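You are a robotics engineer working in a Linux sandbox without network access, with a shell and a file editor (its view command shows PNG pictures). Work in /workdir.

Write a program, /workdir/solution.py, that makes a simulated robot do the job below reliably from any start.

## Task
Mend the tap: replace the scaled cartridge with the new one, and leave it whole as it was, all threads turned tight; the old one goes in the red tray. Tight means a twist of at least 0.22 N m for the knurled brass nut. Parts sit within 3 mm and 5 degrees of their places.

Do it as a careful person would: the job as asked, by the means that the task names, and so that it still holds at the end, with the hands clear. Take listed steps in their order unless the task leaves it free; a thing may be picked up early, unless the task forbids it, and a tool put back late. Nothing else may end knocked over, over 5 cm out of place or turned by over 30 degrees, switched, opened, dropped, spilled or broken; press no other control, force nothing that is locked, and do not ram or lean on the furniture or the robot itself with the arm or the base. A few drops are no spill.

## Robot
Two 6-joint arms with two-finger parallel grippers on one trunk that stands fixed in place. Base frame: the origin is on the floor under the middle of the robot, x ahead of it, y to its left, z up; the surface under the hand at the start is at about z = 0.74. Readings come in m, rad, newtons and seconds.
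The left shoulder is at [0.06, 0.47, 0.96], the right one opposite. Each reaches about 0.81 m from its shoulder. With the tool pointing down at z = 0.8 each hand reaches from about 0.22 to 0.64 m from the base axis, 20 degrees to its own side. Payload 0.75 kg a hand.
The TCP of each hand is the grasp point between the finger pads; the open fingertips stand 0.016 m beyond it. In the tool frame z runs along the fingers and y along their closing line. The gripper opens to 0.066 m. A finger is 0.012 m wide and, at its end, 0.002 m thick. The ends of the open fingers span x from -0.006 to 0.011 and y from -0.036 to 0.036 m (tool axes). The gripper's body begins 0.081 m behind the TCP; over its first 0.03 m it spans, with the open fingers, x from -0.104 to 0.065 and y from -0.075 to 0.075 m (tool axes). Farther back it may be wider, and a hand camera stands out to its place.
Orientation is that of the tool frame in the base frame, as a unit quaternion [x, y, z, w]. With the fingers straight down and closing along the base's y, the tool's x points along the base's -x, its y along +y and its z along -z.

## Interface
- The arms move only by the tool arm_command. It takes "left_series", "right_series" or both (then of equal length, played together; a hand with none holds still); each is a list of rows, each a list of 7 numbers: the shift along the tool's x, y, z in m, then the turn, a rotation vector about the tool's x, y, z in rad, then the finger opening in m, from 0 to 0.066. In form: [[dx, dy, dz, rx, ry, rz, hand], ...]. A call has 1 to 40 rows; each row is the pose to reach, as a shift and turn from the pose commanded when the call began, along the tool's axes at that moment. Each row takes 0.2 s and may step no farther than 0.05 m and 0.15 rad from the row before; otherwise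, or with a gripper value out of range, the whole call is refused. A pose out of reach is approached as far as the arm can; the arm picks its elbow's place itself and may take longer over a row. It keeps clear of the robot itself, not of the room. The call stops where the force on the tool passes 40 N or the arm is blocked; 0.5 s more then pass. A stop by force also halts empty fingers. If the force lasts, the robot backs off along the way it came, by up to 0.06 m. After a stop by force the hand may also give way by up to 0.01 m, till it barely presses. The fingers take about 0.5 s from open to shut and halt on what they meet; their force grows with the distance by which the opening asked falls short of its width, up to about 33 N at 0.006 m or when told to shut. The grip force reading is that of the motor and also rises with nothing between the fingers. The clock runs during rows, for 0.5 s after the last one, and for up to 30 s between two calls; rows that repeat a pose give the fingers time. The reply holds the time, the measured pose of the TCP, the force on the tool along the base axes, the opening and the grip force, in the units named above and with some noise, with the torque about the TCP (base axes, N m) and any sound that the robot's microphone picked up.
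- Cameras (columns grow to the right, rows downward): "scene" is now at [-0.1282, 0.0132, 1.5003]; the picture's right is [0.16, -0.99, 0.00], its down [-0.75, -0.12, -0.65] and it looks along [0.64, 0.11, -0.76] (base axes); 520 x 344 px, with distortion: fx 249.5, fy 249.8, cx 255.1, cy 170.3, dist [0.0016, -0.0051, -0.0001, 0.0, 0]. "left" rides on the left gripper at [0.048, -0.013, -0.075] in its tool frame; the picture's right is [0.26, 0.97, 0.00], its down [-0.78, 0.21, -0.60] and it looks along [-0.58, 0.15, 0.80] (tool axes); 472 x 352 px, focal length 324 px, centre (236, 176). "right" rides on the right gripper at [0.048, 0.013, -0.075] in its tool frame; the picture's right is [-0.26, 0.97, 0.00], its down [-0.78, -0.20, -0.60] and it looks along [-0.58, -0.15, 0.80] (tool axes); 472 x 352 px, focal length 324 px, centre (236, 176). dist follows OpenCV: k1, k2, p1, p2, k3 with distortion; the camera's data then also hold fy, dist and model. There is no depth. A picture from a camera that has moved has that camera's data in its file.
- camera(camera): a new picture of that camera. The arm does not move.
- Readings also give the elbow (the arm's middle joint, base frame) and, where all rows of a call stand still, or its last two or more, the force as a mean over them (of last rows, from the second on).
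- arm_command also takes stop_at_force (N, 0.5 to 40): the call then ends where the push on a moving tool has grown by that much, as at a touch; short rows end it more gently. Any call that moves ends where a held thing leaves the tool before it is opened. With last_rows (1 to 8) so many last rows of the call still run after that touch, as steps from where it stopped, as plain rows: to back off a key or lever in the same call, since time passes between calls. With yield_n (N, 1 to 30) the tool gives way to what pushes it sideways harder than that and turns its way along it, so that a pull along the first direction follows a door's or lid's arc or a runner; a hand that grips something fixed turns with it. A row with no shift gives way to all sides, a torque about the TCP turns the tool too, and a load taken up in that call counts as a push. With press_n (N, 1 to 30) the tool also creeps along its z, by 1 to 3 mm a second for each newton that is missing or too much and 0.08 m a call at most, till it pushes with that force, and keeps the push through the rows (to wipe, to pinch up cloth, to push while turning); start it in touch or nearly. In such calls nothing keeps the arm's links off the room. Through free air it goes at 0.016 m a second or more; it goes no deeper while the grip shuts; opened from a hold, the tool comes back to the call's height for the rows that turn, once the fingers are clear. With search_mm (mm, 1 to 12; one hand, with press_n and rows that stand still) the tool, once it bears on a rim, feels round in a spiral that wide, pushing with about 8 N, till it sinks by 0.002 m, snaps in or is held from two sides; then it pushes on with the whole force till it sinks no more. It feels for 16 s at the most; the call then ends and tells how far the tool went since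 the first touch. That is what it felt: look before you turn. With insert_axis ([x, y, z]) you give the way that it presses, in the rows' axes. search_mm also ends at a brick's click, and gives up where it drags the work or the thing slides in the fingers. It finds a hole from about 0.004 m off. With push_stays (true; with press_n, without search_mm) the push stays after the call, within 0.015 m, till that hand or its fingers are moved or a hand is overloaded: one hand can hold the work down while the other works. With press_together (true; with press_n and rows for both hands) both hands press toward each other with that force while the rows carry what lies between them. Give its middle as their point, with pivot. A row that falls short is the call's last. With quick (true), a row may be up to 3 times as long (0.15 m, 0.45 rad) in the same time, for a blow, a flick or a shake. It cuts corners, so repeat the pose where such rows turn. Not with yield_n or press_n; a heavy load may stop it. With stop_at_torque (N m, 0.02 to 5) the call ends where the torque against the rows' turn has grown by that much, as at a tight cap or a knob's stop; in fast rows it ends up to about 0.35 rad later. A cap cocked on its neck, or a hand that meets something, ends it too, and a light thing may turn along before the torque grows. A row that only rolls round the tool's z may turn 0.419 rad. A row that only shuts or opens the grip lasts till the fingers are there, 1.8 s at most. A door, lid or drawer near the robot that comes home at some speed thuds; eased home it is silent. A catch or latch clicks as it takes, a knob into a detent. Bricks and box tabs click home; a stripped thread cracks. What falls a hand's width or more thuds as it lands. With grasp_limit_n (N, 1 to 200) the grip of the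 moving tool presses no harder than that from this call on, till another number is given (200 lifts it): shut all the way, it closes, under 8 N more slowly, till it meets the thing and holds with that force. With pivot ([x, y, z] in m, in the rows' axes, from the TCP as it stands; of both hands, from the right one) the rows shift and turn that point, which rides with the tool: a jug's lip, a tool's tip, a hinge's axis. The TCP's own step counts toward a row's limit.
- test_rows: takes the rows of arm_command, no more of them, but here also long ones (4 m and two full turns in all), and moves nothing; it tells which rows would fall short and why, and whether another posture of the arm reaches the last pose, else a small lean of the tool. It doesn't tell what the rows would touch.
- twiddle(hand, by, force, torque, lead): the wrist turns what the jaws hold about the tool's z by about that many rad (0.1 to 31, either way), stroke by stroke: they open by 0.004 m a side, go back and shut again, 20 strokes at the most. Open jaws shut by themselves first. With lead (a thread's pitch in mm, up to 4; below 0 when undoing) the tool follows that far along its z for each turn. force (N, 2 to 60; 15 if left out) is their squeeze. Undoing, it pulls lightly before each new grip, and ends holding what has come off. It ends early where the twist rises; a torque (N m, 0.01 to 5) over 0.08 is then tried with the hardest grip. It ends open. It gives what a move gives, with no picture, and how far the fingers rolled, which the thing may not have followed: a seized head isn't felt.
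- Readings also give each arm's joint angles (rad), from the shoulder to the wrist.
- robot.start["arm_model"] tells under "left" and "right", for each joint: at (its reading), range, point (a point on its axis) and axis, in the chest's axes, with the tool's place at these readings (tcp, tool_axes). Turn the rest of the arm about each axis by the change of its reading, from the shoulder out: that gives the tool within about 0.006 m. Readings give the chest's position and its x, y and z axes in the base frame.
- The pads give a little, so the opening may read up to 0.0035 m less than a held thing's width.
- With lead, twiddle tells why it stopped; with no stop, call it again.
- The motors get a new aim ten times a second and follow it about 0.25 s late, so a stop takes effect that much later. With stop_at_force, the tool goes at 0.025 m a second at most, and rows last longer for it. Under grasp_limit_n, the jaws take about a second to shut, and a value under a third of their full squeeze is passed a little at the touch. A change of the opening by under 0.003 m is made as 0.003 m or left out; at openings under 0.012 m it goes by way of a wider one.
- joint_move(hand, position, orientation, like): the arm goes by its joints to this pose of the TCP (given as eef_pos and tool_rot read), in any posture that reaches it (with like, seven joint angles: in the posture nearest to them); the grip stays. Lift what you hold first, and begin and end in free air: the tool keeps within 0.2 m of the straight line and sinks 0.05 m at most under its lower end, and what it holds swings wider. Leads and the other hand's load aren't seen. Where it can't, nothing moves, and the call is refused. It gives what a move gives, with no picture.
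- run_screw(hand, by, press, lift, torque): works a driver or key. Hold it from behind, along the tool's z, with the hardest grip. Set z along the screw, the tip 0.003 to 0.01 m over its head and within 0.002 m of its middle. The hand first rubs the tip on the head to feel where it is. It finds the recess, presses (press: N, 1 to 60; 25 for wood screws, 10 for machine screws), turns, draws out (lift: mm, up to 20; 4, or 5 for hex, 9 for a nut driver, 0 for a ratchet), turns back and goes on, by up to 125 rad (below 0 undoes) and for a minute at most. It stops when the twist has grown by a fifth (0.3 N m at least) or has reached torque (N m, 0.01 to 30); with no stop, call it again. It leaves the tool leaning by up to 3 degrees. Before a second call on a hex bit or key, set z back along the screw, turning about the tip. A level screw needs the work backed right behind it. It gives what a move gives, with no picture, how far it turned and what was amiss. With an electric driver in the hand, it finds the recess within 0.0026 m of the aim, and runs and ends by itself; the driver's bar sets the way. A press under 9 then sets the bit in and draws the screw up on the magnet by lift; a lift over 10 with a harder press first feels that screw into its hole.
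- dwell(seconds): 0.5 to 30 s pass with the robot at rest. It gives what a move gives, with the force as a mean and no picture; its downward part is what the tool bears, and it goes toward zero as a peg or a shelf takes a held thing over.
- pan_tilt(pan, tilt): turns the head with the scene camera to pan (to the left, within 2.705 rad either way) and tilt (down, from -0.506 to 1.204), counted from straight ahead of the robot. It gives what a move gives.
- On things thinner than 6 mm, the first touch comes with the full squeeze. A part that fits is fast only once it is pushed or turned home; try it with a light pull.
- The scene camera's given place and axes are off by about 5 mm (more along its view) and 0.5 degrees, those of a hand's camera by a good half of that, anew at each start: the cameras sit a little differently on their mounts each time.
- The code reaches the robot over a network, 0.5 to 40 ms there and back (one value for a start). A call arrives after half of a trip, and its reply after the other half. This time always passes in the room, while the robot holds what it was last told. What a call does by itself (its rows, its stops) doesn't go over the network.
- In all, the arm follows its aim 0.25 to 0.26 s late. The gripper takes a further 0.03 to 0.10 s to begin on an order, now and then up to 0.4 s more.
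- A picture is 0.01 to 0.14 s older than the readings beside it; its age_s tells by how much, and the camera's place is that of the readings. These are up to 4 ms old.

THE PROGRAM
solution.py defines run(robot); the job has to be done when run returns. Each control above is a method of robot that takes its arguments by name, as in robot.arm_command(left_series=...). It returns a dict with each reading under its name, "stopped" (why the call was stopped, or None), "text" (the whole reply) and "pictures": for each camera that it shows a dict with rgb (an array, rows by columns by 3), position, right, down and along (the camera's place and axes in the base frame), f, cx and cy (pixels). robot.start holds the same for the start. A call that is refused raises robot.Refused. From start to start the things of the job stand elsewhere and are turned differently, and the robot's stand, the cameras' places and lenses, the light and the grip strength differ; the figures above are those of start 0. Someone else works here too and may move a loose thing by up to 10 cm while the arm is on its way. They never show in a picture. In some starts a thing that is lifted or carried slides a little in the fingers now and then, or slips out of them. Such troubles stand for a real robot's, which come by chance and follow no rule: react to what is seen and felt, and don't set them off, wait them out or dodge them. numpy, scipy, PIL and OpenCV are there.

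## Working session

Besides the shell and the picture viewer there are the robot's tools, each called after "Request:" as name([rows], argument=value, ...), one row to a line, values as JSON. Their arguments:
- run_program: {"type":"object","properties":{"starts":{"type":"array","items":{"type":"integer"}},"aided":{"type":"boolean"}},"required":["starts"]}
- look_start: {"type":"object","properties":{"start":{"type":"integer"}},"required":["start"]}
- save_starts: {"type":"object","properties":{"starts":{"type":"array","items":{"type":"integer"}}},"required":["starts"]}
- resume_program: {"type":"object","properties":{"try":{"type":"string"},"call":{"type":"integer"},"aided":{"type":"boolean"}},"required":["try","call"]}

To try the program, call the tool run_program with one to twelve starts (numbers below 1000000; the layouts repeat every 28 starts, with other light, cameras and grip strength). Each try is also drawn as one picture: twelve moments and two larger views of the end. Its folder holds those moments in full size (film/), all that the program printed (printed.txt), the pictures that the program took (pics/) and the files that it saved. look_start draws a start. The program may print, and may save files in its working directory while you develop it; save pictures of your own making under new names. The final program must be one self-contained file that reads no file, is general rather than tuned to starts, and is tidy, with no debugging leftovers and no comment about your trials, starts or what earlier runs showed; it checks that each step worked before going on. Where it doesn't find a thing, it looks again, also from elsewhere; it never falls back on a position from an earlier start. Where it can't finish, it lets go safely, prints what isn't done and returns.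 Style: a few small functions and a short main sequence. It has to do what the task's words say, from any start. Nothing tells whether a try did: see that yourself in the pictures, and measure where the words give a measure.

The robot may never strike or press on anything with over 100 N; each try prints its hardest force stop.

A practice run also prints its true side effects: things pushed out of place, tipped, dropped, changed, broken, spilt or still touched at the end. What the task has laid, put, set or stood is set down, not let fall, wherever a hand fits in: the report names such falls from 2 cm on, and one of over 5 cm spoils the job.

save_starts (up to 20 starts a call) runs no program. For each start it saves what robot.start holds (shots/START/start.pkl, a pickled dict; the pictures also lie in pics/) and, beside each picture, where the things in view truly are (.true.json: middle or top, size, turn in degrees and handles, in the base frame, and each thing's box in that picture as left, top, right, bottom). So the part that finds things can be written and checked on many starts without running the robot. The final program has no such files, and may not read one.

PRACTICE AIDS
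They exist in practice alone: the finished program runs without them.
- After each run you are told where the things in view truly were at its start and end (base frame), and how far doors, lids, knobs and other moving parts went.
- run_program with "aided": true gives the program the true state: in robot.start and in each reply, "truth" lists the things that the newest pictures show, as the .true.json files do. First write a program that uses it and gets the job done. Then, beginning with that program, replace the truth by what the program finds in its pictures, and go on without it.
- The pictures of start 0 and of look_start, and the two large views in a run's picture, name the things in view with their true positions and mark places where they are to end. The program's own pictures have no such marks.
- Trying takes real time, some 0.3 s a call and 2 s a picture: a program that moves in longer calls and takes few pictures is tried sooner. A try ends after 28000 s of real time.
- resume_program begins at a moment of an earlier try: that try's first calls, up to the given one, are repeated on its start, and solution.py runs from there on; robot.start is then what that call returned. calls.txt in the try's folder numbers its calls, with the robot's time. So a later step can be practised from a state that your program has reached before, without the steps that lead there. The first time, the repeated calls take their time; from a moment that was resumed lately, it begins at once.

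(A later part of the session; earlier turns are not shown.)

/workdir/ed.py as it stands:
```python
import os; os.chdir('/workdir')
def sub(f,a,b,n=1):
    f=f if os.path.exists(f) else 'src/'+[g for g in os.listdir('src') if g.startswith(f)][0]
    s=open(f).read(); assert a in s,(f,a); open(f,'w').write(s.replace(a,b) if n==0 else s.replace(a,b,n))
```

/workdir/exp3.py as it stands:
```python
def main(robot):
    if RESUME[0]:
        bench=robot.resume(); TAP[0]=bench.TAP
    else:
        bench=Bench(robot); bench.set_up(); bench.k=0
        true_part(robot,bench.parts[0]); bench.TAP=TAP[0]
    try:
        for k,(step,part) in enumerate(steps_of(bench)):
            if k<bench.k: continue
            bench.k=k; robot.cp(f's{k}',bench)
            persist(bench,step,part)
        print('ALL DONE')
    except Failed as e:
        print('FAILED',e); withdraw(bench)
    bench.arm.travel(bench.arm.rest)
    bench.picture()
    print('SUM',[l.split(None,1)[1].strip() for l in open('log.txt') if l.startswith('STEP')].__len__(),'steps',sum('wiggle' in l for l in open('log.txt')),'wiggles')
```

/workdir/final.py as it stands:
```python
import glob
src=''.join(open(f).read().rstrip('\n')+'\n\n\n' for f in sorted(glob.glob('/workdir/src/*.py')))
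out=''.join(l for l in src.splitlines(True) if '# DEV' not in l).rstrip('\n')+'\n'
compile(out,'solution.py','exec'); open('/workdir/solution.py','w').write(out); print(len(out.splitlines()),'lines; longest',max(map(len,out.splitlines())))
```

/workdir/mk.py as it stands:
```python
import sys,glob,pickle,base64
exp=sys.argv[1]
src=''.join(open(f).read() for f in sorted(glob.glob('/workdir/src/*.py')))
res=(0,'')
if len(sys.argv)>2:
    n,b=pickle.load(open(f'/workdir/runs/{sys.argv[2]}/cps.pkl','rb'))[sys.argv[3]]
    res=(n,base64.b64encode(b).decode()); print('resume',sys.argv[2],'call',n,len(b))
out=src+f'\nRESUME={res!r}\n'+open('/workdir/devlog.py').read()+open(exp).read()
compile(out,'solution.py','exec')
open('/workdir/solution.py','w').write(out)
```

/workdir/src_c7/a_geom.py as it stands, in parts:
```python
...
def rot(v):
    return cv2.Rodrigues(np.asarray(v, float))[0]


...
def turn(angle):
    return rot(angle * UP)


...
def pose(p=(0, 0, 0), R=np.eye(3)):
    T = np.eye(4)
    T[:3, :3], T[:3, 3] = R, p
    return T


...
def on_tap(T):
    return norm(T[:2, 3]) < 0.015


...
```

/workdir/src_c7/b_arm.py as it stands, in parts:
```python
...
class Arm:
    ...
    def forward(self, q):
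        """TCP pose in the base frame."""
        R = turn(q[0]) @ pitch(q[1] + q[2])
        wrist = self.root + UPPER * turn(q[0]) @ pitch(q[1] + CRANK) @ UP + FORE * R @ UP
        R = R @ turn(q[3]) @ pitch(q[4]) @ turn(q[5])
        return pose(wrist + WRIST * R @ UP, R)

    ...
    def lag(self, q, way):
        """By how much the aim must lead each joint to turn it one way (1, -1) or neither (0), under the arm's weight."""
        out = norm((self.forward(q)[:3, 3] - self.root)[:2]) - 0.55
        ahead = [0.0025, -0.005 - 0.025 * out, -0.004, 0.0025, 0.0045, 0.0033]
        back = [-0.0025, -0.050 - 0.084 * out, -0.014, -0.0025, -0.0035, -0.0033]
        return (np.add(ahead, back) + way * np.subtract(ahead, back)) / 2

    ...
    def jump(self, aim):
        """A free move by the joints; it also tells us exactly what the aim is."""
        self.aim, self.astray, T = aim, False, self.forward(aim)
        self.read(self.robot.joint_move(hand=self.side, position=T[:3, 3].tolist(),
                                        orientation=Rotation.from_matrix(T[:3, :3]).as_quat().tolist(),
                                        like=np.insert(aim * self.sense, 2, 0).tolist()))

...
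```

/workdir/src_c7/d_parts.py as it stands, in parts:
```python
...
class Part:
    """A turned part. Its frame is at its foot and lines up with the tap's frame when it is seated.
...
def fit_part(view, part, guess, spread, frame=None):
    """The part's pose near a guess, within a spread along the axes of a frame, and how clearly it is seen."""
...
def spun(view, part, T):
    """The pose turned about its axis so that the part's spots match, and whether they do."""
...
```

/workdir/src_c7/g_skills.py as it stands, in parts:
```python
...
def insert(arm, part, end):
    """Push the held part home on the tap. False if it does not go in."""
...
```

```bash
cd /workdir && cat > p13.py <<'EOF'
from ed import sub
sub('a_','import contextlib\n','''"""Mend the tap: take off lever, shroud and nut, change the cartridge, and put it all together again.

The hand cameras are first matched to the tap, so that the arms can work in its frame. Every part is
looked at before it is gripped, while it is held and after it is let go; a part that is not where it
should be is searched for, and its step is done again.
"""
import contextlib
''')
sub('b_','''        """By how much the aim must lead each joint to turn it one way (1, -1) or neither (0), under the arm's weight."""''',
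'''        """By how much the aim must lead each loaded joint to turn it one way (1, -1) or neither (0)."""''')
sub('b_','''        self.aim, self.astray, T = aim, False, self.forward(aim)
''','''        T = self.forward(aim)
''')
sub('b_','''                                        like=np.insert(aim * self.sense, 2, 0).tolist()))
''','''                                        like=np.insert(aim * self.sense, 2, 0).tolist()))
        self.aim, self.astray = aim, False
''')
sub('b_','''        self.jump(self.q + self.lag(self.q, 0))
''','''        with contextlib.suppress(self.robot.Refused):
            self.jump(self.q + self.lag(self.q, 0))
''')
sub('c_','''    return (np.abs(warm + 0.14) < 0.16 * slack) & (np.abs(red + 0.07) < 0.09 * slack) & (bright > 45 / slack) & (bright < 160)''',
'''    grey_blue = (np.abs(warm + 0.14) < 0.16 * slack) & (np.abs(red + 0.07) < 0.09 * slack)
    return grey_blue & (bright > 45 / slack) & (bright < 160)''')
sub('d_','''    dots = [((-12, 4, 23.5), 2.4, 1), ((-12, -4, 23.5), 2.4, -1)]
    return (Part('lever', 113, 13, 46.8, 24, [(23.9, 0), (23.9, 21), (21.9, 23.4)], (is_pale, 17, 23), handle, dots),
            Part('shroud', 70, 24, 51, 24, [(26, 0), (26, 35), (24.1, 39), (14.1, 41)], (is_pale, 19, 40)),
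            Part('nut', 73.5, 18, 45.6, 10, [(22.8, 0), (22.9, 29.9), (22, 31), (12.9, 31.1)], (is_brass, 17.5, 31), travel=4),
''','''    dots = [((-12, 4, 23.5), 2.4, 1), ((-12, -4, 23.5), 2.4, -1)]
    return (Part('lever', seat=113, grip=13, width=46.8, push=24, rims=[(23.9, 0), (23.9, 21), (21.9, 23.4)],
                 ring=(is_pale, 17, 23), rods=handle, spots=dots),
            Part('shroud', seat=70, grip=24, width=51, push=24, rims=[(26, 0), (26, 35), (24.1, 39), (14.1, 41)],
                 ring=(is_pale, 19, 40)),
            Part('nut', seat=73.5, grip=18, width=45.6, push=10, rims=[(22.8, 0), (22.9, 29.9), (22, 31), (12.9, 31.1)],
                 ring=(is_brass, 17.5, 31), travel=4),
''')
sub('d_','''    return Part(name, 60, 61, 7.8, 20, rims, (colour, 15, 39), rods, [((-18.8, 0, 18), 3, 1)], [(4.2, 48), (4.2, 68)])''',
'''    return Part(name, seat=60, grip=61, width=7.8, push=20, rims=rims, ring=(colour, 15, 39), rods=rods,
                spots=[((-18.8, 0, 18), 3, 1)], stem=[(4.2, 48), (4.2, 68)])''')
sub('d_','''    Sizes are in mm: the heights of its seat and of the grip, its width in the fingers, its rims as
    (radius, height) from the foot up, straight edges by their ends, and spots as a point, a radius
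    and 1 for red or -1 for blue. A ring on its top has a telling colour.
    """

    def __init__(self, name, seat, grip, width, push, rims, colour, rods=(), spots=(), stem=(), travel=0):
        self.name, self.push, self.colour, self.keyed = name, push, colour[0], bool(spots)
''','''    Sizes are in mm: the heights of its seat and of the grip, its width in the fingers, its rims and
    stem as (radius, height) from the foot up, a ring on its top as (colour test, radius, height),
    straight edges (rods) by their ends, spots as (point, radius, 1 for red or -1 for blue), and the
    travel of its thread. The push that takes it home is in newtons.
    """

    def __init__(self, name, seat, grip, width, push, rims, ring, rods=(), spots=(), stem=(), travel=0):
        self.name, self.push, self.colour, self.keyed = name, push, ring[0], bool(spots)
''')
sub('d_','[colour[1], 0, colour[2]]','[ring[1], 0, ring[2]]')
sub('d_','''    leans = [standing] + [rot(turn(k * np.pi / 4) @ [lean, 0, 0]) @ standing for lean in (0.2, 0.4, 0.65) for k in range(8)]
''','''    tilts = [turn(k * np.pi / 4) @ [lean, 0, 0] for lean in (0.2, 0.4, 0.65) for k in range(8)]
    leans = [standing] + [rot(tilt) @ standing for tilt in tilts]
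''')
sub('d_','''            T, sure = spun(view, part, fit_part(view, part, spun(view, part, T)[0], TILTED if on_tap(T) else STANDING)[0])
''','''            T, _ = fit_part(view, part, spun(view, part, T)[0], TILTED if on_tap(T) else STANDING)
            T, sure = spun(view, part, T)
''')
sub('g_','''    last = part.pose[:3, 3] * [1, 1, 0]
    for target in last + [(0, 0, 0), (0, 0.17, 0), (0, -0.17, 0), (0.14, 0, 0), (-0.12, 0, 0), (0, 0.32, 0), (0, -0.32, 0)]:
''','''    around = [(0, 0, 0), (0, 0.17, 0), (0, -0.17, 0), (0.14, 0, 0), (-0.12, 0, 0), (0, 0.32, 0), (0, -0.32, 0)]
    for target in part.pose[:3, 3] * [1, 1, 0] + around:
''')
sub('e_','''BOARD = np.array([0.05, 0.075, 0.009])                     # half depth, half width, height
FINGERS = np.array([[[0.0168, -0.0051], [0.0095, 0.0149], [-0.0011, 0.0154], [-0.0027, -0.0046]],
                    [[0.0159, -0.0060], [0.0096, 0.0140], [-0.0005, 0.0140], [-0.0047, -0.0060]]])   # x, z
''','''# Corners (tool x, z) of the fingertips' outlines: the one on the camera's side, and the other.
FINGERS = np.array([[[0.0168, -0.0051], [0.0095, 0.0149], [-0.0011, 0.0154], [-0.0027, -0.0046]],
                    [[0.0159, -0.0060], [0.0096, 0.0140], [-0.0005, 0.0140], [-0.0047, -0.0060]]])
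''')
sub('d_','''SIGHT = np.geomspace(0.0007, 0.08, 16)                     # steps along a line of sight
STANDING = np.array([0.007, 0.007, 0.004, 0.004, 0.004, 0.08])   # how far a standing part may be from its guess
TILTED = np.array([0.005, 0.005, 0.004, 0.12, 0.12, 0.08])
IN_HAND = np.array([0.006, 0.001, 0.006, 0.01, 0.15, 0.05])      # and one in the fingers, along the tool's axes
''','''BOARD = np.array([0.05, 0.075, 0.009])                           # the tap's board: half depth, half width, height
SIGHT = np.geomspace(0.0007, 0.08, 16)                           # steps along a line of sight
STANDING = np.array([0.007, 0.007, 0.004, 0.004, 0.004, 0.08])   # how far a standing part may be from its guess,
TILTED = np.array([0.005, 0.005, 0.004, 0.12, 0.12, 0.08])       # one that sits askew,
IN_HAND = np.array([0.006, 0.001, 0.006, 0.01, 0.15, 0.05])      # and one in the fingers, along the tool's axes
''')
sub('g_','''TRIM = np.repeat([0.012, 0.06], 3)
''','''TRIM = np.repeat([0.012, 0.06], 3)                         # the most by which an aim is trimmed
''')
sub('g_','''STROKE = 2.6                                               # the wrist rolls this far to either side


''','')
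sub('g_','''# ---------------------------------------------------------------- the steps of the job

''','''# ---------------------------------------------------------------- the steps of the job

STROKE = 2.6                                               # the wrist rolls this far to either side
TIGHT = 0.42                                               # twist to read at the nut, the wrist's friction included


''')
sub('g_','arm.torque[2] > 0.42','arm.torque[2] > TIGHT')
sub('f_','''        self.misses = []
        self.parts[-1].pose, self.parts[-1].known = pose([-0.1, 0, 0]), False
''','''        self.misses = []                                   # hand poses at which a part could not be gripped
        self.parts[-1].pose, self.parts[-1].known = pose([-0.1, 0, 0]), False    # to be sought from the tap's front on
''')
sub('g_','except (Failed, robot.Refused) as trouble','except (Failed, robot.Refused, ValueError) as trouble')
EOF
python3 p13.py && python3 final.py && python3 mk.py exp3.py
```

```text
1505 lines; longest 120
```

Request:
run_program(starts=[3012,3013,3014,3015,3016,3017,3018,3019,3020,3021,3022,3023], aided=true)

```text
start 3012: the program ran to its end; ended at 770 s after 504 calls; force stops 0; side effects: none; picture: runs/042_start3012/film.png
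truly, at the start (base frame, m): new cartridge middle [0.311, -0.12, 0.774], turned 119.0 degrees; chrome shroud middle [0.412, 0.03, 0.831], turned -90.0 degrees; tap lever middle [0.378, 0.03, 0.866], turned -90.0 degrees; red tray top [0.322, 0.166, 0.744], turned -114.0 degrees; red tray middle [0.322, 0.166, 0.752], turned -114.0 degrees; leaflet middle [0.606, -0.061, 0.873], turned -97.0 degrees
truly, at the end (base frame, m): chrome shroud middle [0.412, 0.03, 0.831], turned -90.0 degrees; tap lever middle [0.378, 0.03, 0.866], turned -90.0 degrees; scaled cartridge middle [0.316, 0.168, 0.778], turned -139.0 degrees; red tray top [0.322, 0.166, 0.744], turned -114.0 degrees; valve head middle [0.337, 0.51, 0.767], turned -90.0 degrees; valve head middle [0.417, 0.47, 0.767], turned -90.0 degrees; valve head middle [0.417, 0.55, 0.767], turned -90.0 degrees; air vent middle [0.507, 0.55, 0.783], turned -90.0 degrees; thermometer middle [0.507, 0.48, 0.76], turned -90.0 degrees; drilled block middle [0.507, 0.515, 0.751], turned -90.0 degrees; red tray middle [0.322, 0.166, 0.752], turned -114.0 degrees
truly, parts that move: element tester range dial turns from 0 (shut) to 150 (open) degrees: 0 at the start, 0 to 0 on the way, 0 at the end
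LOST t410.7 p[169.1 278.8 113.3] tilt[-0.5 -2.8] yaw-104.3 F[ 4.9 -0.9  4.6] M[0.09 0.3  0.01] w27.0 ff0.2
ALL DONE
SUM 13 steps 1 wiggles

start 3013: the program ran to its end; ended at 675 s after 458 calls; force stops 3, the hardest at 40 N; side effects: none; picture: runs/042_start3013/film.png
truly, at the start (base frame, m): new cartridge middle [0.458, -0.158, 0.774], turned -126.0 degrees; chrome shroud middle [0.412, -0.02, 0.831], turned -90.0 degrees; tap lever middle [0.378, -0.02, 0.866], turned -90.0 degrees; red tray top [0.323, 0.131, 0.744], turned -83.0 degrees; red tray middle [0.323, 0.131, 0.752], turned -83.0 degrees; leaflet middle [0.654, -0.007, 0.873], turned -92.0 degrees; valve head middle [0.417, 0.42, 0.767], turned -90.0 degrees; valve head middle [0.337, 0.46, 0.767], turned -90.0 degrees; thermometer middle [0.507, 0.43, 0.76], turned -90.0 degrees
truly, at the end (base frame, m): chrome shroud middle [0.412, -0.02, 0.831], turned -89.0 degrees; tap lever middle [0.378, -0.02, 0.866], turned -90.0 degrees; scaled cartridge middle [0.317, 0.135, 0.778], turned -21.0 degrees; red tray top [0.323, 0.131, 0.744], turned -83.0 degrees; valve head middle [0.337, 0.46, 0.767], turned -90.0 degrees; valve head middle [0.417, 0.42, 0.767], turned -90.0 degrees; valve head middle [0.417, 0.5, 0.767], turned -90.0 degrees; air vent middle [0.507, 0.5, 0.783], turned -90.0 degrees; thermometer middle [0.507, 0.43, 0.76], turned -90.0 degrees; drilled block middle [0.507, 0.465, 0.751], turned -90.0 degrees; red tray middle [0.323, 0.131, 0.752], turned -83.0 degrees
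LOST t605.2 p[ -60.4 -144.3   71.3] tilt[ 2.3 -0.1] yaw11.6 F[2.4 4.3 0.2] M[-0.22  0.25 -0.02] w0.0 ff21.6 stopped in row 6 (right hand): the held th
ALL DONE
SUM 12 steps 0 wiggles

start 3014: the program ran to its end; ended at 701 s after 464 calls; force stops 0; side effects: none; picture: runs/042_start3014/film.png
truly, at the start (base frame, m): new cartridge middle [0.29, 0.09, 0.774], turned -71.0 degrees; chrome shroud middle [0.412, 0.13, 0.831], turned -90.0 degrees; tap lever middle [0.378, 0.13, 0.866], turned -90.0 degrees; red tray top [0.321, 0.324, 0.744], turned -100.0 degrees; leaflet middle [0.579, 0.143, 0.873], turned -90.0 degrees; red tray middle [0.321, 0.324, 0.752], turned -100.0 degrees; valve head middle [0.417, 0.57, 0.767], turned -90.0 degrees; thermometer middle [0.507, 0.58, 0.76], turned -90.0 degrees; valve head middle [0.337, 0.61, 0.767], turned -90.0 degrees; valve head middle [0.417, 0.65, 0.767], turned -90.0 degrees; air vent middle [0.507, 0.65, 0.783], turned -90.0 degrees; drilled block middle [0.507, 0.615, 0.751], turned -90.0 degrees
truly, at the end (base frame, m): chrome shroud middle [0.412, 0.13, 0.831], turned -90.0 degrees; tap lever middle [0.378, 0.13, 0.866], turned -91.0 degrees; scaled cartridge middle [0.32, 0.318, 0.778], turned -119.0 degrees; red tray top [0.321, 0.324, 0.744], turned -100.0 degrees; red tray middle [0.321, 0.324, 0.752], turned -100.0 degrees; valve head middle [0.337, 0.61, 0.767], turned -90.0 degrees; valve head middle [0.417, 0.57, 0.767], turned -90.0 degrees; valve head middle [0.417, 0.65, 0.767], turned -90.0 degrees; thermometer middle [0.507, 0.58, 0.76], turned -90.0 degrees; air vent middle [0.507, 0.65, 0.783], turned -90.0 degrees; drilled block middle [0.507, 0.615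, 0.751], turned -90.0 degrees
truly, parts that move: element tester range dial turns from 0 (shut) to 150 (open) degrees: 0 at the start, 0 to 0 on the way, 0 at the end
ALL DONE
SUM 12 steps 2 wiggles

start 3015: the program ran to its end; ended at 1027 s after 649 calls; force stops 1, the hardest at 40 N; side effects: none; picture: runs/042_start3015/film.png
truly, at the start (base frame, m): new cartridge middle [0.367, 0.091, 0.774], turned 117.0 degrees; chrome shroud middle [0.462, 0.03, 0.831], turned -90.0 degrees; tap lever middle [0.428, 0.03, 0.866], turned -90.0 degrees; red tray top [0.446, 0.237, 0.744], turned -121.0 degrees; red tray middle [0.446, 0.237, 0.752], turned -121.0 degrees; leaflet middle [0.645, -0.004, 0.873], turned -92.0 degrees; valve head middle [0.467, 0.47, 0.767], turned -90.0 degrees; valve head middle [0.387, 0.51, 0.767], turned -90.0 degrees; thermometer middle [0.557, 0.48, 0.76], turned -90.0 degrees; valve head middle [0.467, 0.55, 0.767], turned -90.0 degrees
truly, at the end (base frame, m): chrome shroud middle [0.462, 0.03, 0.831], turned -90.0 degrees; tap lever middle [0.428, 0.033, 0.866], turned -95.0 degrees; scaled cartridge middle [0.44, 0.234, 0.778], turned -122.0 degrees; red tray top [0.446, 0.237, 0.744], turned -121.0 degrees; valve head middle [0.387, 0.51, 0.767], turned -90.0 degrees; valve head middle [0.467, 0.47, 0.767], turned -90.0 degrees; valve head middle [0.467, 0.55, 0.767], turned -90.0 degrees; red tray middle [0.446, 0.237, 0.752], turned -121.0 degrees; air vent middle [0.557, 0.55, 0.783], turned -90.0 degrees; thermometer middle [0.557, 0.48, 0.76], turned -90.0 degrees; drilled block middle [0.557, 0.515, 0.751], turned -90.0 degrees
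truly, parts that move: element tester range dial turns from 0 (shut) to 150 (open) degrees: 0 at the start, 0 to 0 on the way, 0 at the end
LOST t586.8 p[ 24.   27.5 100.5] tilt[2.6 0.4] yaw-103.1 F[-15.1  13.5  -1.3] M[-0.23 -0.2  -0.01] w0.0 ff16.3 stopped in row 7 (left hand): the held 
LOST t644.1 p[-21.  -25.9 105.6] tilt[ 0.9 -4.4] yaw81.0 F[ 1.7 -2.6 -0.5] M[0.13 0.03 0.01] w0.0 ff25.1 stopped in row 24 (left hand): the held thing
ALL DONE
SUM 16 steps 1 wiggles

start 3016: the program ran to its end; ended at 649 s after 437 calls; force stops 0; side effects: none; picture: runs/042_start3016/film.png
truly, at the start (base frame, m): new cartridge middle [0.389, -0.047, 0.774], turned -175.0 degrees; chrome shroud middle [0.512, 0.08, 0.831], turned -90.0 degrees; tap lever middle [0.478, 0.08, 0.866], turned -90.0 degrees; red tray top [0.491, 0.253, 0.744], turned -102.0 degrees; red tray middle [0.491, 0.253, 0.752], turned -102.0 degrees
truly, at the end (base frame, m): chrome shroud middle [0.512, 0.08, 0.831], turned -90.0 degrees; tap lever middle [0.478, 0.081, 0.866], turned -91.0 degrees; scaled cartridge middle [0.483, 0.252, 0.778], turned -118.0 degrees; red tray top [0.491, 0.253, 0.744], turned -102.0 degrees; valve head middle [0.437, 0.56, 0.767], turned -90.0 degrees; valve head middle [0.517, 0.52, 0.767], turned -90.0 degrees; valve head middle [0.517, 0.6, 0.767], turned -90.0 degrees; red tray middle [0.491, 0.253, 0.752], turned -102.0 degrees
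ALL DONE
SUM 11 steps 0 wiggles

start 3017: the program ran to its end; ended at 743 s after 474 calls; force stops 0; side effects: none; picture: runs/042_start3017/film.png
truly, at the start (base frame, m): new cartridge middle [0.384, -0.175, 0.774], turned 7.0 degrees; chrome shroud middle [0.362, -0.02, 0.831], turned -90.0 degrees; tap lever middle [0.328, -0.02, 0.866], turned -90.0 degrees; red tray top [0.343, 0.209, 0.744], turned -102.0 degrees; red tray middle [0.343, 0.209, 0.752], turned -102.0 degrees; leaflet middle [0.566, 0.096, 0.873], turned -81.0 degrees; valve head middle [0.367, 0.42, 0.767], turned -90.0 degrees
truly, at the end (base frame, m): chrome shroud middle [0.362, -0.02, 0.831], turned -89.0 degrees; tap lever middle [0.328, -0.021, 0.866], turned -89.0 degrees; scaled cartridge middle [0.341, 0.209, 0.778], turned -132.0 degrees; red tray top [0.343, 0.209, 0.744], turned -102.0 degrees; valve head middle [0.287, 0.46, 0.767], turned -90.0 degrees; valve head middle [0.367, 0.42, 0.767], turned -90.0 degrees; valve head middle [0.367, 0.5, 0.767], turned -90.0 degrees; air vent middle [0.457, 0.5, 0.783], turned -90.0 degrees; thermometer middle [0.457, 0.43, 0.76], turned -90.0 degrees; drilled block middle [0.457, 0.465, 0.751], turned -90.0 degrees; red tray middle [0.343, 0.209, 0.752], turned -102.0 degrees
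ALL DONE
SUM 12 steps 0 wiggles

start 3018: the program ran to its end; ended at 645 s after 429 calls; force stops 0; side effects: none; picture: runs/042_start3018/film.png
truly, at the start (base frame, m): new cartridge middle [0.515, -0.224, 0.774], turned 50.0 degrees; chrome shroud middle [0.462, -0.07, 0.831], turned -90.0 degrees; tap lever middle [0.428, -0.07, 0.866], turned -90.0 degrees; red tray top [0.364, 0.092, 0.744], turned -121.0 degrees; red tray middle [0.364, 0.092, 0.752], turned -121.0 degrees; valve head middle [0.467, 0.37, 0.767], turned -90.0 degrees; valve head middle [0.387, 0.41, 0.767], turned -90.0 degrees; leaflet middle [0.707, -0.136, 0.873], turned -89.0 degrees; thermometer middle [0.557, 0.38, 0.76], turned -90.0 degrees; valve head middle [0.467, 0.45, 0.767], turned -90.0 degrees; drilled block middle [0.557, 0.415, 0.751], turned -90.0 degrees
truly, at the end (base frame, m): chrome shroud middle [0.462, -0.07, 0.831], turned -90.0 degrees; tap lever middle [0.428, -0.07, 0.866], turned -90.0 degrees; scaled cartridge middle [0.36, 0.094, 0.778], turned -27.0 degrees; red tray top [0.364, 0.092, 0.744], turned -121.0 degrees; valve head middle [0.387, 0.41, 0.767], turned -90.0 degrees; valve head middle [0.467, 0.45, 0.767], turned -90.0 degrees; valve head middle [0.467, 0.37, 0.767], turned -90.0 degrees; air vent middle [0.557, 0.45, 0.783], turned -90.0 degrees; thermometer middle [0.557, 0.38, 0.76], turned -90.0 degrees; drilled block middle [0.557, 0.415, 0.751], turned -90.0 degrees
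ALL DONE
SUM 11 steps 0 wiggles

start 3019: the program ran to its end; ended at 713 s after 479 calls; force stops 1, the hardest at 40 N; side effects: none; picture: runs/042_start3019/film.png
truly, at the start (base frame, m): new cartridge middle [0.328, -0.099, 0.774], turned 51.0 degrees; chrome shroud middle [0.412, -0.02, 0.831], turned -90.0 degrees; tap lever middle [0.378, -0.02, 0.866], turned -90.0 degrees; red tray top [0.343, 0.162, 0.744], turned -76.0 degrees; red tray middle [0.343, 0.162, 0.752], turned -76.0 degrees; leaflet middle [0.638, 0.075, 0.873], turned -96.0 degrees; valve head middle [0.417, 0.42, 0.767], turned -90.0 degrees; thermometer middle [0.507, 0.43, 0.76], turned -90.0 degrees; valve head middle [0.337, 0.46, 0.767], turned -90.0 degrees; valve head middle [0.417, 0.5, 0.767], turned -90.0 degrees; drilled block middle [0.507, 0.465, 0.751], turned -90.0 degrees; air vent middle [0.507, 0.5, 0.783], turned -90.0 degrees
truly, at the end (base frame, m): chrome shroud middle [0.412, -0.02, 0.831], turned -90.0 degrees; tap lever middle [0.378, -0.02, 0.866], turned -90.0 degrees; scaled cartridge middle [0.332, 0.155, 0.778], turned -23.0 degrees; red tray top [0.343, 0.162, 0.744], turned -76.0 degrees; valve head middle [0.337, 0.46, 0.767], turned -90.0 degrees; valve head middle [0.417, 0.42, 0.767], turned -90.0 degrees; valve head middle [0.417, 0.5, 0.767], turned -90.0 degrees; air vent middle [0.507, 0.5, 0.783], turned -90.0 degrees; thermometer middle [0.507, 0.43, 0.76], turned -90.0 degrees; drilled block middle [0.507, 0.465, 0.751], turned -90.0 degrees; red tray middle [0.343, 0.162, 0.752], turned -76.0 degrees
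ALL DONE
SUM 12 steps 1 wiggles

start 3020: the program ran to its end; ended at 683 s after 455 calls; force stops 0; side effects: none; picture: runs/042_start3020/film.png
truly, at the start (base frame, m): new cartridge middle [0.303, -0.13, 0.774], turned 53.0 degrees; chrome shroud middle [0.412, -0.07, 0.831], turned -90.0 degrees; tap lever middle [0.378, -0.07, 0.866], turned -90.0 degrees; red tray top [0.351, 0.16, 0.744], turned -78.0 degrees; red tray middle [0.351, 0.16, 0.752], turned -78.0 degrees; leaflet middle [0.623, -0.15, 0.873], turned -82.0 degrees; valve head middle [0.417, 0.37, 0.767], turned -90.0 degrees
truly, at the end (base frame, m): chrome shroud middle [0.412, -0.07, 0.831], turned -90.0 degrees; tap lever middle [0.378, -0.07, 0.866], turned -90.0 degrees; scaled cartridge middle [0.341, 0.156, 0.778], turned -21.0 degrees; red tray top [0.351, 0.16, 0.744], turned -78.0 degrees; valve head middle [0.337, 0.41, 0.767], turned -90.0 degrees; valve head middle [0.417, 0.45, 0.767], turned -90.0 degrees; valve head middle [0.417, 0.37, 0.767], turned -90.0 degrees; air vent middle [0.507, 0.45, 0.783], turned -90.0 degrees; thermometer middle [0.507, 0.38, 0.76], turned -90.0 degrees; drilled block middle [0.507, 0.415, 0.751], turned -90.0 degrees; red tray middle [0.351, 0.16, 0.752], turned -78.0 degrees
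ALL DONE
SUM 12 steps 0 wiggles

start 3021: the program ran to its end; ended at 640 s after 424 calls; force stops 0; side effects: none; picture: runs/042_start3021/film.png
truly, at the start (base frame, m): new cartridge middle [0.294, 0.062, 0.774], turned -172.0 degrees; chrome shroud middle [0.412, 0.08, 0.831], turned -90.0 degrees; tap lever middle [0.378, 0.08, 0.866], turned -90.0 degrees; red tray top [0.457, 0.299, 0.744], turned -69.0 degrees; red tray middle [0.457, 0.299, 0.752], turned -69.0 degrees; valve head middle [0.417, 0.52, 0.767], turned -90.0 degrees; valve head middle [0.337, 0.56, 0.767], turned -90.0 degrees; leaflet middle [0.652, 0.138, 0.873], turned -94.0 degrees; thermometer middle [0.507, 0.53, 0.76], turned -90.0 degrees; valve head middle [0.417, 0.6, 0.767], turned -90.0 degrees; air vent middle [0.507, 0.6, 0.783], turned -90.0 degrees; drilled block middle [0.507, 0.565, 0.751], turned -90.0 degrees
truly, at the end (base frame, m): chrome shroud middle [0.412, 0.08, 0.831], turned -90.0 degrees; tap lever middle [0.378, 0.081, 0.866], turned -92.0 degrees; scaled cartridge middle [0.447, 0.297, 0.778], turned -115.0 degrees; red tray top [0.457, 0.299, 0.744], turned -69.0 degrees; valve head middle [0.337, 0.56, 0.767], turned -90.0 degrees; valve head middle [0.417, 0.52, 0.767], turned -90.0 degrees; valve head middle [0.417, 0.6, 0.767], turned -90.0 degrees; thermometer middle [0.507, 0.53, 0.76], turned -90.0 degrees; red tray middle [0.457, 0.299, 0.752], turned -69.0 degrees; air vent middle [0.507, 0.6, 0.783], turned -90.0 degrees; drilled block middle [0.507, 0.565, 0.751], turned -90.0 degrees
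ALL DONE
SUM 11 steps 0 wiggles

start 3022: the program ran to its end; ended at 623 s after 417 calls; force stops 0; side effects: none; picture: runs/042_start3022/film.png
truly, at the start (base frame, m): new cartridge middle [0.319, -0.028, 0.774], turned -144.0 degrees; chrome shroud middle [0.462, 0.08, 0.831], turned -90.0 degrees; tap lever middle [0.428, 0.08, 0.866], turned -90.0 degrees; red tray top [0.409, 0.279, 0.744], turned -62.0 degrees; leaflet middle [0.688, 0.037, 0.873], turned -83.0 degrees; red tray middle [0.409, 0.279, 0.752], turned -62.0 degrees
truly, at the end (base frame, m): chrome shroud middle [0.462, 0.08, 0.831], turned -90.0 degrees; tap lever middle [0.428, 0.08, 0.866], turned -90.0 degrees; scaled cartridge middle [0.402, 0.275, 0.778], turned -120.0 degrees; red tray top [0.409, 0.279, 0.744], turned -62.0 degrees; valve head middle [0.387, 0.56, 0.767], turned -90.0 degrees; valve head middle [0.467, 0.52, 0.767], turned -90.0 degrees; red tray middle [0.409, 0.279, 0.752], turned -62.0 degrees; valve head middle [0.467, 0.6, 0.767], turned -90.0 degrees; thermometer middle [0.557, 0.53, 0.76], turned -90.0 degrees; air vent middle [0.557, 0.6, 0.783], turned -90.0 degrees
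truly, parts that move: element tester range dial turns from 0 (shut) to 150 (open) degrees: 0 at the start, 0 to 0 on the way, 0 at the end
ALL DONE
SUM 11 steps 0 wiggles

start 3023: the program ran to its end; ended at 907 s after 581 calls; force stops 0; side effects: none; picture: runs/042_start3023/film.png
truly, at the start (base frame, m): new cartridge middle [0.499, -0.275, 0.774], turned -143.0 degrees; chrome shroud middle [0.412, -0.07, 0.831], turned -90.0 degrees; tap lever middle [0.378, -0.07, 0.866], turned -90.0 degrees; red tray top [0.359, 0.107, 0.744], turned -53.0 degrees; red tray middle [0.359, 0.107, 0.752], turned -53.0 degrees; valve head middle [0.417, 0.37, 0.767], turned -90.0 degrees; valve head middle [0.337, 0.41, 0.767], turned -90.0 degrees
truly, at the end (base frame, m): chrome shroud middle [0.412, -0.07, 0.831], turned -89.0 degrees; tap lever middle [0.378, -0.07, 0.866], turned -91.0 degrees; scaled cartridge middle [0.357, 0.111, 0.778], turned -25.0 degrees; red tray top [0.359, 0.107, 0.744], turned -53.0 degrees; valve head middle [0.337, 0.41, 0.767], turned -90.0 degrees; valve head middle [0.417, 0.45, 0.767], turned -90.0 degrees; valve head middle [0.417, 0.37, 0.767], turned -90.0 degrees; air vent middle [0.507, 0.45, 0.783], turned -90.0 degrees; thermometer middle [0.507, 0.38, 0.76], turned -90.0 degrees; drilled block middle [0.507, 0.415, 0.751], turned -90.0 degrees
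LOST t318.1 p[  47.4 -132.2  155.5] tilt[15.8 10.6] yaw33.3 F[-0.9  0.9  0.1] M[-0.07  0.04  0.  ] w0.0 ff23.0 stopped in row 10 (right hand): the hel
LOST t398.3 p[  49.7 -131.4  162.1] tilt[16.5 10.8] yaw34.2 F[-5.5 -4.4 -2.3] M[ 0.17 -0.12 -0.01] w0.0 ff23.0 stopped in row 11 (right hand): the hel
LOST t628.7 p[-119.3  -84.    74. ] tilt[-0.4 -0.3] yaw-100.2 F[-0.2  1.4  0.2] M[-0.06 -0.02  0.03] w0.0 ff15.5 stopped in row 5 (right hand): the he
ALL DONE
SUM 16 steps 0 wiggles
```

```bash
cd /workdir && sed -n '/STEP put_on nut/,$p' runs/042_start3015/log.txt | grep -v -E '^(CP|  slide)' | cut -c1-200 | head -90
```

```text
STEP put_on nut
   SEEN see nut 0.95 p[-47.7 359.6   0.8] yaw0.3 tilt[-0.5  0.1] moved[-0.4 -0.3  0.1] TRUTHERR[-0.7 -0.4  0.3] -108 truetilt 0 call 266
   SEEN see nut 0.94 p[-47.4 359.2  -0.6] yaw0.3 tilt[-0.3  0.1] moved[ 0.3 -0.4 -1.4] TRUTHERR[-0.4 -0.8 -1.1] -108 truetilt 0 call 271
shut t409.1 p[-48.7 360.2  23.1] tilt[ 7.5 -3.1] yaw-22.5 F[-3.3  0.4  0.1] M[ 0.06  0.09 -0.06] w45.6 ff33.0
   SEEN hand [0.82, 0.82, 0.83] nut 0.82 p[  0.8   0.4 168.2] yaw-0.2 tilt[-0.3  0.2] moved[-0.3 -0.2 -0. ] TRUTHERR[-1.2  0.4 -0.3] -107 truetilt 0 call 279
   SEEN see nut 0.87 p[-1.3  0.4 78.6] yaw0.0 tilt[ 0. -0.] moved[-1.3  0.4  1.1] TRUTHERR[-1.3  0.4  1.1] -109 truetilt 0 call 301
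STEP tighten nut
   SEEN see nut 0.91 p[ 0.6 -0.9 78.4] yaw-0.0 tilt[-0.  0.] moved[ 0.6 -0.9 -0.2] TRUTHERR[ 0.6 -0.9  0.9] -109 truetilt 0 call 304
   SEEN see nut 0.82 p[ 1.  -1.  77.6] yaw0.0 tilt[ 0. -0.] moved[ 0.4 -0.1 -0.8] TRUTHERR[ 1.  -1.   0.1] -109 truetilt 0 call 309
shut t457.6 p[  0.7  -2.4 106.3] tilt[ 1.8 -2.3] yaw101.7 F[-13.7  15.    0.4] M[-0.16 -0.3   0.03] w45.9 ff33.4
press t458.3 p[  1.   -2.7 106.1] tilt[ 1.7 -2.2] yaw101.7 F[-11.9  13.8   7.4] M[0.14 0.2  0.04] w45.9 ff33.2 err[ 0.1 -1.8  4.5] [-0.6 -0.2  0.2]
stroke t472.0 p[  1.2  -0.1 101.9] tilt[ 1.5 -1.8] yaw164.2 F[-19.5  21.7   1.9] M[-0.29 -0.16  0.08] w45.6 ff32.2 err[0.3 0.8 0.3] [-1.8  2.  62.7]
shut t481.5 p[  0.7  -4.  104.1] tilt[ 1.5 -2.2] yaw101.3 F[ 14.5 -17.7   6.5] M[0.3  0.5  0.05] w45.6 ff32.7
press t482.2 p[  0.7  -3.9 104. ] tilt[ 1.5 -2.2] yaw101.3 F[-9.1  8.2  7.9] M[0.2  0.37 0.02] w45.6 ff33.0 err[-0.2 -3.   2.5] [-0.5  0.1 -0.2]
stroke t488.9 p[ -3.3   0.5 101.8] tilt[ 0.4 -1. ] yaw-4.5 F[ 5.3 -7.3  4.7] M[ 0.26 -0.15 -0.1 ] w45.6 ff33.6 err[-4.2  1.3  0.3] [   2.3   -1.7 -106. ] stopped in row 21 (left hand): the force on th
tight t489.8 p[ -3.5   0.5 102. ] tilt[ 0.3 -0.9] yaw-4.4 F[-17.8  17.7  -1.4] M[-0.49 -0.26 -0.02] w45.6 ff32.6 err[-4.4  1.4  0.5] [   2.3   -1.5 -105.9]
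tight t490.8 p[ -3.4   0.5 101.9] tilt[ 0.3 -0.9] yaw-5.2 F[ 6.8 -8.3  1.2] M[0.26 0.   0.07] w45.6 ff33.9 err[-4.3  1.4  0.4] [   2.3   -1.6 -106.7]
tight t491.7 p[ -3.5   0.6 102. ] tilt[ 0.3 -0.9] yaw-5.5 F[-17.   18.2  -0.6] M[-0.44 -0.23  0.08] w45.6 ff33.2 err[-4.4  1.5  0.5] [   2.3   -1.6 -107. ]
tight t492.6 p[ -3.3   0.7 101.9] tilt[ 0.5 -1. ] yaw-6.1 F[ 15.5 -18.    5.7] M[0.67 0.28 0.05] w45.6 ff32.4 err[-4.2  1.5  0.4] [   2.4   -1.8 -107.6]
tight t493.6 p[ -3.5   0.7 102. ] tilt[ 0.4 -0.8] yaw-6.9 F[-16.3  19.   -1.7] M[-0.48 -0.25  0.09] w45.6 ff32.6 err[-4.4  1.6  0.5] [   2.4   -1.6 -108.4]
tight t494.5 p[ -3.4   0.7 102.1] tilt[ 0.4 -0.9] yaw-7.6 F[ 5.  -6.   0.1] M[ 0.21 -0.01  0.07] w45.6 ff32.8 err[-4.3  1.6  0.5] [   2.3   -1.7 -109.1]
tight t495.5 p[ -3.4   0.7 102.1] tilt[ 0.3 -0.9] yaw-8.4 F[ 2.3 -3.9  0. ] M[ 0.18 -0.11  0.07] w45.6 ff32.9 err[-4.3  1.6  0.5] [   2.3   -1.7 -109.9]
tight t496.4 p[ -3.3   0.8 101.8] tilt[ 0.5 -1.1] yaw-9.1 F[ 16.8 -17.1   6.1] M[0.64 0.28 0.06] w45.6 ff33.4 err[-4.2  1.7  0.3] [   2.4   -1.9 -110.6]
tight t497.4 p[ -3.4   0.8 102. ] tilt[ 0.3 -0.8] yaw-9.7 F[-18.1  20.2   0.4] M[-0.52 -0.2   0.09] w45.6 ff33.7 err[-4.3  1.6  0.5] [   2.4   -1.6 -111.2]
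tight t498.3 p[ -3.2   0.8 101.8] tilt[ 0.4 -0.8] yaw-10.2 F[ 14.  -15.7   7.4] M[0.4  0.39 0.05] w45.6 ff33.0 err[-4.1  1.7  0.3] [   2.4   -1.7 -111.7]
tight t499.3 p[ -3.3   0.9 101.9] tilt[ 0.4 -0.9] yaw-11.0 F[ 15.8 -16.7   6.8] M[0.62 0.23 0.05] w45.6 ff33.1 err[-4.2  1.7  0.4] [   2.5   -1.8 -112.5]
tight t500.2 p[ -3.3   0.9 101.9] tilt[ 0.4 -0.9] yaw-11.6 F[ 2.6 -1.9  2.8] M[ 0.35 -0.07  0.06] w45.6 ff33.1 err[-4.2  1.8  0.4] [   2.5   -1.9 -113.1]
tight t501.2 p[ -3.3   0.9 101.9] tilt[ 0.4 -0.9] yaw-12.3 F[ 4.6 -4.6  2.3] M[ 0.31 -0.08  0.07] w45.6 ff33.5 err[-4.2  1.8  0.4] [   2.4   -1.9 -113.8]
tight t502.1 p[ -3.3   0.9 101.9] tilt[ 0.4 -0.9] yaw-13.0 F[ 4.1 -5.1  1.9] M[ 0.17 -0.23  0.07] w45.6 ff33.3 err[-4.2  1.8  0.4] [   2.5   -1.9 -114.5]
tight t503.1 p[ -3.2   1.  101.9] tilt[ 0.4 -0.9] yaw-13.6 F[ 4.  -3.6  2.2] M[ 0.11 -0.19  0.07] w45.6 ff33.4 err[-4.1  1.9  0.4] [   2.5   -1.9 -115.1]
tight t504.0 p[ -3.3   1.1 102. ] tilt[ 0.4 -0.9] yaw-14.7 F[ 1.5 -1.   2.3] M[-0.06 -0.23  0.09] w45.6 ff33.2 err[-4.2  1.9  0.5] [   2.5   -1.9 -116.2]
tight t504.9 p[ -3.3   1.  102. ] tilt[ 0.5 -0.9] yaw-15.3 F[ 4.6 -4.9  1.9] M[-0.01 -0.12  0.04] w45.6 ff33.3 err[-4.1  1.9  0.5] [   2.6   -2.  -116.8]
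tight t505.9 p[ -3.3   1.1 102. ] tilt[ 0.4 -0.9] yaw-16.1 F[-11.5  13.9  -1. ] M[-0.16 -0.35  0.07] w45.6 ff32.8 err[-4.2  2.   0.5] [   2.5   -1.9 -117.6]
tight t506.8 p[ -3.3   1.1 102. ] tilt[ 0.4 -1. ] yaw-16.6 F[ 5.2 -4.9  2.2] M[ 0.06 -0.1   0.05] w45.6 ff33.1 err[-4.2  2.   0.5] [   2.4   -2.  -118.1]
tight t507.8 p[ -3.3   1.2 102. ] tilt[ 0.4 -0.9] yaw-17.3 F[ 4.4 -3.9  2.3] M[-0.05 -0.17  0.1 ] w45.6 ff32.2 err[-4.2  2.   0.5] [   2.5   -2.  -118.8]
   SEEN see nut 0.85 p[-1.5  0.3 77.4] yaw-0.0 tilt[ 0.3 -0.1] moved[-1.5  0.3  3.9] TRUTHERR[-1.5  0.3  1.9] -49 truetilt 0 call 347
STEP unscrew nut
   SEEN see nut 0.86 p[ 1.2  0.2 76.9] yaw0.0 tilt[-0.1 -0. ] moved[ 1.2  0.2 -0.6] TRUTHERR[1.2 0.2 1.4] -49 truetilt 0 call 350
   SEEN see nut 0.83 p[ 1.1  0.1 75.5] yaw-0.0 tilt[0.1 0. ] moved[-0.1 -0.1 -1.3] TRUTHERR[1.1 0.1 0. ] -49 truetilt 0 call 355
shut t530.8 p[ 1.3 -0.4 99.6] tilt[ 1.6 -1.7] yaw163.6 F[-18.   18.4  -2.9] M[-0.17 -0.33  0.  ] w45.6 ff34.0
break t532.8 p[ 1.7 -0.  99.3] tilt[ 1.7 -1.6] yaw179.8 F[ 12.9 -13.8   5. ] M[ 0.38 -0.09 -0.08] w45.6 ff32.8
stroke t538.5 p[  0.1  -1.1 100.5] tilt[ 1.5 -1.7] yaw100.7 F[ 4.2 -6.2  2.6] M[ 0.17  0.   -0.07] w45.6 ff33.0
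shut t549.1 p[-0.1  0.6 99.7] tilt[ 1.3 -1.6] yaw163.6 F[ 6.2 -7.6  0.3] M[-0.21  0.06 -0.02] w45.6 ff33.2
break t551.1 p[ 0.   0.5 99.7] tilt[ 1.4 -1.6] yaw-179.6 F[  8.2 -11.5   0.5] M[ 0.35  0.18 -0.06] w45.6 ff33.3
stroke t556.8 p[  1.7   0.1 105.3] tilt[ 1.9 -2. ] yaw101.2 F[ 15.5 -15.6   6.7] M[ 0.3   0.33 -0.08] w45.6 ff32.4
shut t566.3 p[ 1.  -0.2 98.8] tilt[ 1.6 -1.7] yaw163.5 F[-2.6  2.6  0.2] M[-0.02  0.09  0.  ] w45.9 ff32.8
break t568.2 p[ 1.6  0.3 99. ] tilt[ 1.6 -1.8] yaw-179.4 F[-2.1  2.4  0.8] M[0.03 0.07 0.01] w45.9 ff32.5
stroke t574.0 p[  0.8   0.6 101.6] tilt[ 1.6 -1.8] yaw101.3 F[-12.3  13.   -1. ] M[ 0.05  0.06 -0.05] w45.6 ff32.3
shut t582.5 p[-0.2  0.4 99. ] tilt[ 1.5 -1.7] yaw163.8 F[ 7.2 -8.   0. ] M[-0.13  0.06  0.06] w45.9 ff32.4
break t584.5 p[ 0.   0.4 99. ] tilt[ 1.7 -1.5] yaw177.4 F[0.6 1.  0.2] M[ 0.35  0.13 -0.91] w45.9 ff32.5
LOST t586.8 p[ 24.   27.5 100.5] tilt[2.6 0.4] yaw-103.1 F[-15.1  13.5  -1.3] M[-0.23 -0.2  -0.01] w0.0 ff16.3 stopped in row 7 (left hand): the held thing left the tool; the commanded pose is now the
STEP unscrew nut
   SEEN scan True nut 0.79 p[-1.3  0.8 77.8] yaw93.0 tilt[-0.   0.9] moved[-26.5 -27.5   0.8] TRUTHERR[-1.3  0.8  0.3] -65 truetilt 0 call 393
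   SEEN see nut 0.86 p[ 1.2  0.2 78.6] yaw0.0 tilt[-0.1 -0.1] moved[1.2 0.2 0.8] TRUTHERR[1.2 0.2 1.1] -158 truetilt 0 call 396
   SEEN see nut 0.89 p[ 1.2 -0.  76.9] yaw-0.0 tilt[-0.1 -0. ] moved[ 0.1 -0.3 -1.7] TRUTHERR[ 1.2 -0.  -0.6] -158 truetilt 0 call 401
shut t618.9 p[  1.7  -0.4 102.7] tilt[ 1.7 -1.9] yaw163.7 F[-3.8  4.1  0.4] M[ 0.07 -0.36  0.04] w45.9 ff32.9
break t620.8 p[  1.4   0.2 103. ] tilt[ 1.8 -1.6] yaw-179.7 F[-16.2  17.6  -1.7] M[ 0.05 -0.33 -0.08] w45.9 ff32.7
stroke t627.1 p[  0.3  -1.1 106.9] tilt[ 1.5 -1.9] yaw101.1 F[-3.5  2.1  3.2] M[ 0.04  0.03 -0.02] w45.6 ff33.0
shut t636.5 p[  1.    0.4 101.2] tilt[ 1.6 -1.7] yaw163.5 F[-5.4  6.1 -0.1] M[-0.14 -0.04  0.04] w45.6 ff32.7
break t638.5 p[  2.9   0.2 102.9] tilt[ 1.9 -1.9] yaw-179.5 F[-4.2  4.1 -1.3] M[-0.22 -0.22 -0.05] w45.6 ff33.1
LOST t644.1 p[-21.  -25.9 105.6] tilt[ 0.9 -4.4] yaw81.0 F[ 1.7 -2.6 -0.5] M[0.13 0.03 0.01] w0.0 ff25.1 stopped in row 24 (left hand): the held thing left the tool; the commanded pose is now the meas
STEP unscrew nut
   SEEN scan True nut 0.78 p[-2.1  0.3 78.4] yaw-82.6 tilt[-0.8  0.4] moved[18.4 27.6 -2.9] TRUTHERR[-2.1  0.3  0.9] 136 truetilt 0 call 422
   SEEN see nut 0.90 p[ 1.2  0.2 78.4] yaw-0.0 tilt[-0.1 -0.1] moved[1.2 0.2 0. ] TRUTHERR[1.2 0.2 0.9] -141 truetilt 0 call 425
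   SEEN see nut 0.89 p[ 1.4 -0.2 77. ] yaw0.0 tilt[-0. -0.] moved[ 0.2 -0.3 -1.4] TRUTHERR[ 1.4 -0.2 -0.5] -141 truetilt 0 call 430
shut t678.3 p[  2.2  -0.4 104.3] tilt[ 1.7 -1.8] yaw163.6 F[-11.1  10.5   0. ] M[-0.17 -0.16 -0.02] w45.6 ff32.8
break t680.2 p[  2.3   0.4 104.4] tilt[ 1.8 -1.6] yaw-179.9 F[-1.9  3.  -0.1] M[ 0.34 -0.16 -0.09] w45.6 ff33.2
stroke t686.0 p[  0.5  -1.3 107.5] tilt[ 1.7 -1.9] yaw100.9 F[ 0.6 -2.3  1.2] M[ 0.2   0.24 -0.03] w45.6 ff32.7
shut t696.4 p[ 0.4  0.5 97.8] tilt[ 1.4 -1.5] yaw163.6 F[ 2.9 -2.8 -0.9] M[-0.16 -0.09  0.  ] w45.6 ff32.7
break t698.3 p[  1.2  -0.7 104.4] tilt[ 1.8 -1.9] yaw-179.8 F[  8.9 -10.5   1.7] M[ 0.2   0.22 -0.01] w45.6 ff32.6
stroke t704.1 p[  2.2  -0.5 103.4] tilt[ 1.9 -1.9] yaw101.2 F[ 10.4 -11.4   3. ] M[ 0.23  0.29 -0.04] w45.9 ff32.2
shut t713.6 p[ 1.4 -0.2 99.8] tilt[ 1.4 -1.6] yaw163.5 F[-10.8  12.1  -0.2] M[-0.35 -0.19 -0.01] w46.2 ff32.8
break t715.5 p[  2.5   0.3 100.3] tilt[ 1.7 -1.5] yaw-179.5 F[-9.6 10.3  0.6] M[-0.24 -0.16 -0.02] w45.9 ff31.2
stroke t721.2 p[  3.5   0.6 104.3] tilt[ 1.9 -1.9] yaw100.9 F[ 15.7 -14.6   7.5] M[ 0.27  0.37 -0.16] w45.6 ff30.6
shut t731.6 p[ 2.6 -0.3 99.8] tilt[ 1.7 -1.7] yaw163.6 F[-8.1 10.   0.4] M[-0.38 -0.16 -0.04] w45.6 ff32.5
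break t733.6 p[  3.8   0.3 100.1] tilt[ 2.  -1.6] yaw179.2 F[-4.5  7.6 -1. ] M[ 0.2   0.17 -0.37] w45.6 ff32.5
stroke t739.3 p[  1.3  -3.9 105.5] tilt[ 1.9 -2.2] yaw101.0 F[-15.6  15.9  -3.5] M[-0.3  -0.21  0.  ] w45.1 ff31.5
pull t740.7 p[  0.9  -3.  116. ] tilt[ 1.8 -2. ] yaw101.0 F[-1.   1.6 -7.4] M[-0.23 -0.17 -0.03] w45.1 ff31.0 err[-0.4  0.9 10.5] [0.2 0.1 0. ]
back t742.2 p[  1.1  -3.2 104.1] tilt[ 1.8 -2.2] yaw100.9 F[-2.9  0.8  4.6] M[0.27 0.27 0.  ] w45.1 ff31.2 err[-0.2  0.7 -1.4] [ 0.1  0.  -0. ]
   SEEN see nut 0.89 p[ 0.6 -1.  78.7] yaw0.0 tilt[-0.   0.2] moved[ 0.6 -1.   1.2] TRUTHERR[ 0.6 -1.   1.2] 136 truetilt 0 call 466
STEP put_on nut
   SEEN see nut 0.87 p[-0.6  1.  78.4] yaw-0.0 tilt[0.  0.2] moved[-1.2  2.1 -0.3] TRUTHERR[-0.6  1.   0.9] 136 truetilt 0 call 470
   SEEN see nut 0.82 p[-0.3  1.  77. ] yaw-0.1 tilt[0.  0.2] moved[ 0.3 -0.  -1.4] TRUTHERR[-0.3  1.  -0.5] 136 truetilt 0 call 475
shut t764.0 p[ -0.3   2.  102.9] tilt[ 3.6 -8. ] yaw-67.7 F[-0.4  0.9 -0.5] M[-0.    0.16  0.03] w45.6 ff32.9
   SEEN hand [0.82, 0.83, 0.83] nut 0.82 p[ -1.1   0.8 165.9] yaw0.1 tilt[ 0.2 -0.2] moved[-0.4 -1.  -0.3] TRUTHERR[-1.1  0.8 -0.6] 136 truetilt 1 call 485
   SEEN see nut 0.84 p[-0.6  1.5 79.3] yaw0.3 tilt[ 1.1 -1.8] moved[-0.6  1.5  1.8] TRUTHERR[-0.6  1.5  0.8] 136 truetilt 3 call 506
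STEP tighten nut
   SEEN see nut 0.89 p[ 0.6 -0.6 79.3] yaw0.4 tilt[ 0.9 -2.1] moved[ 0.6 -0.6  0. ] TRUTHERR[ 0.6 -0.6  0.8] 136 truetilt 3 call 509
   SEEN see nut 0.81 p[ 0.6 -0.8 78.4] yaw2.0 tilt[ 1.2 -2.1] moved[ 0.1 -0.2 -0.9] TRUTHERR[ 0.6 -0.8 -0.1] 138 truetilt 3 call 514
shut t810.9 p[  1.1  -2.1 107. ] tilt[ 1.8 -1.6] yaw103.5 F[-0.6  1.4 -0.6] M[0.05 0.12 0.01] w46.4 ff32.9
```

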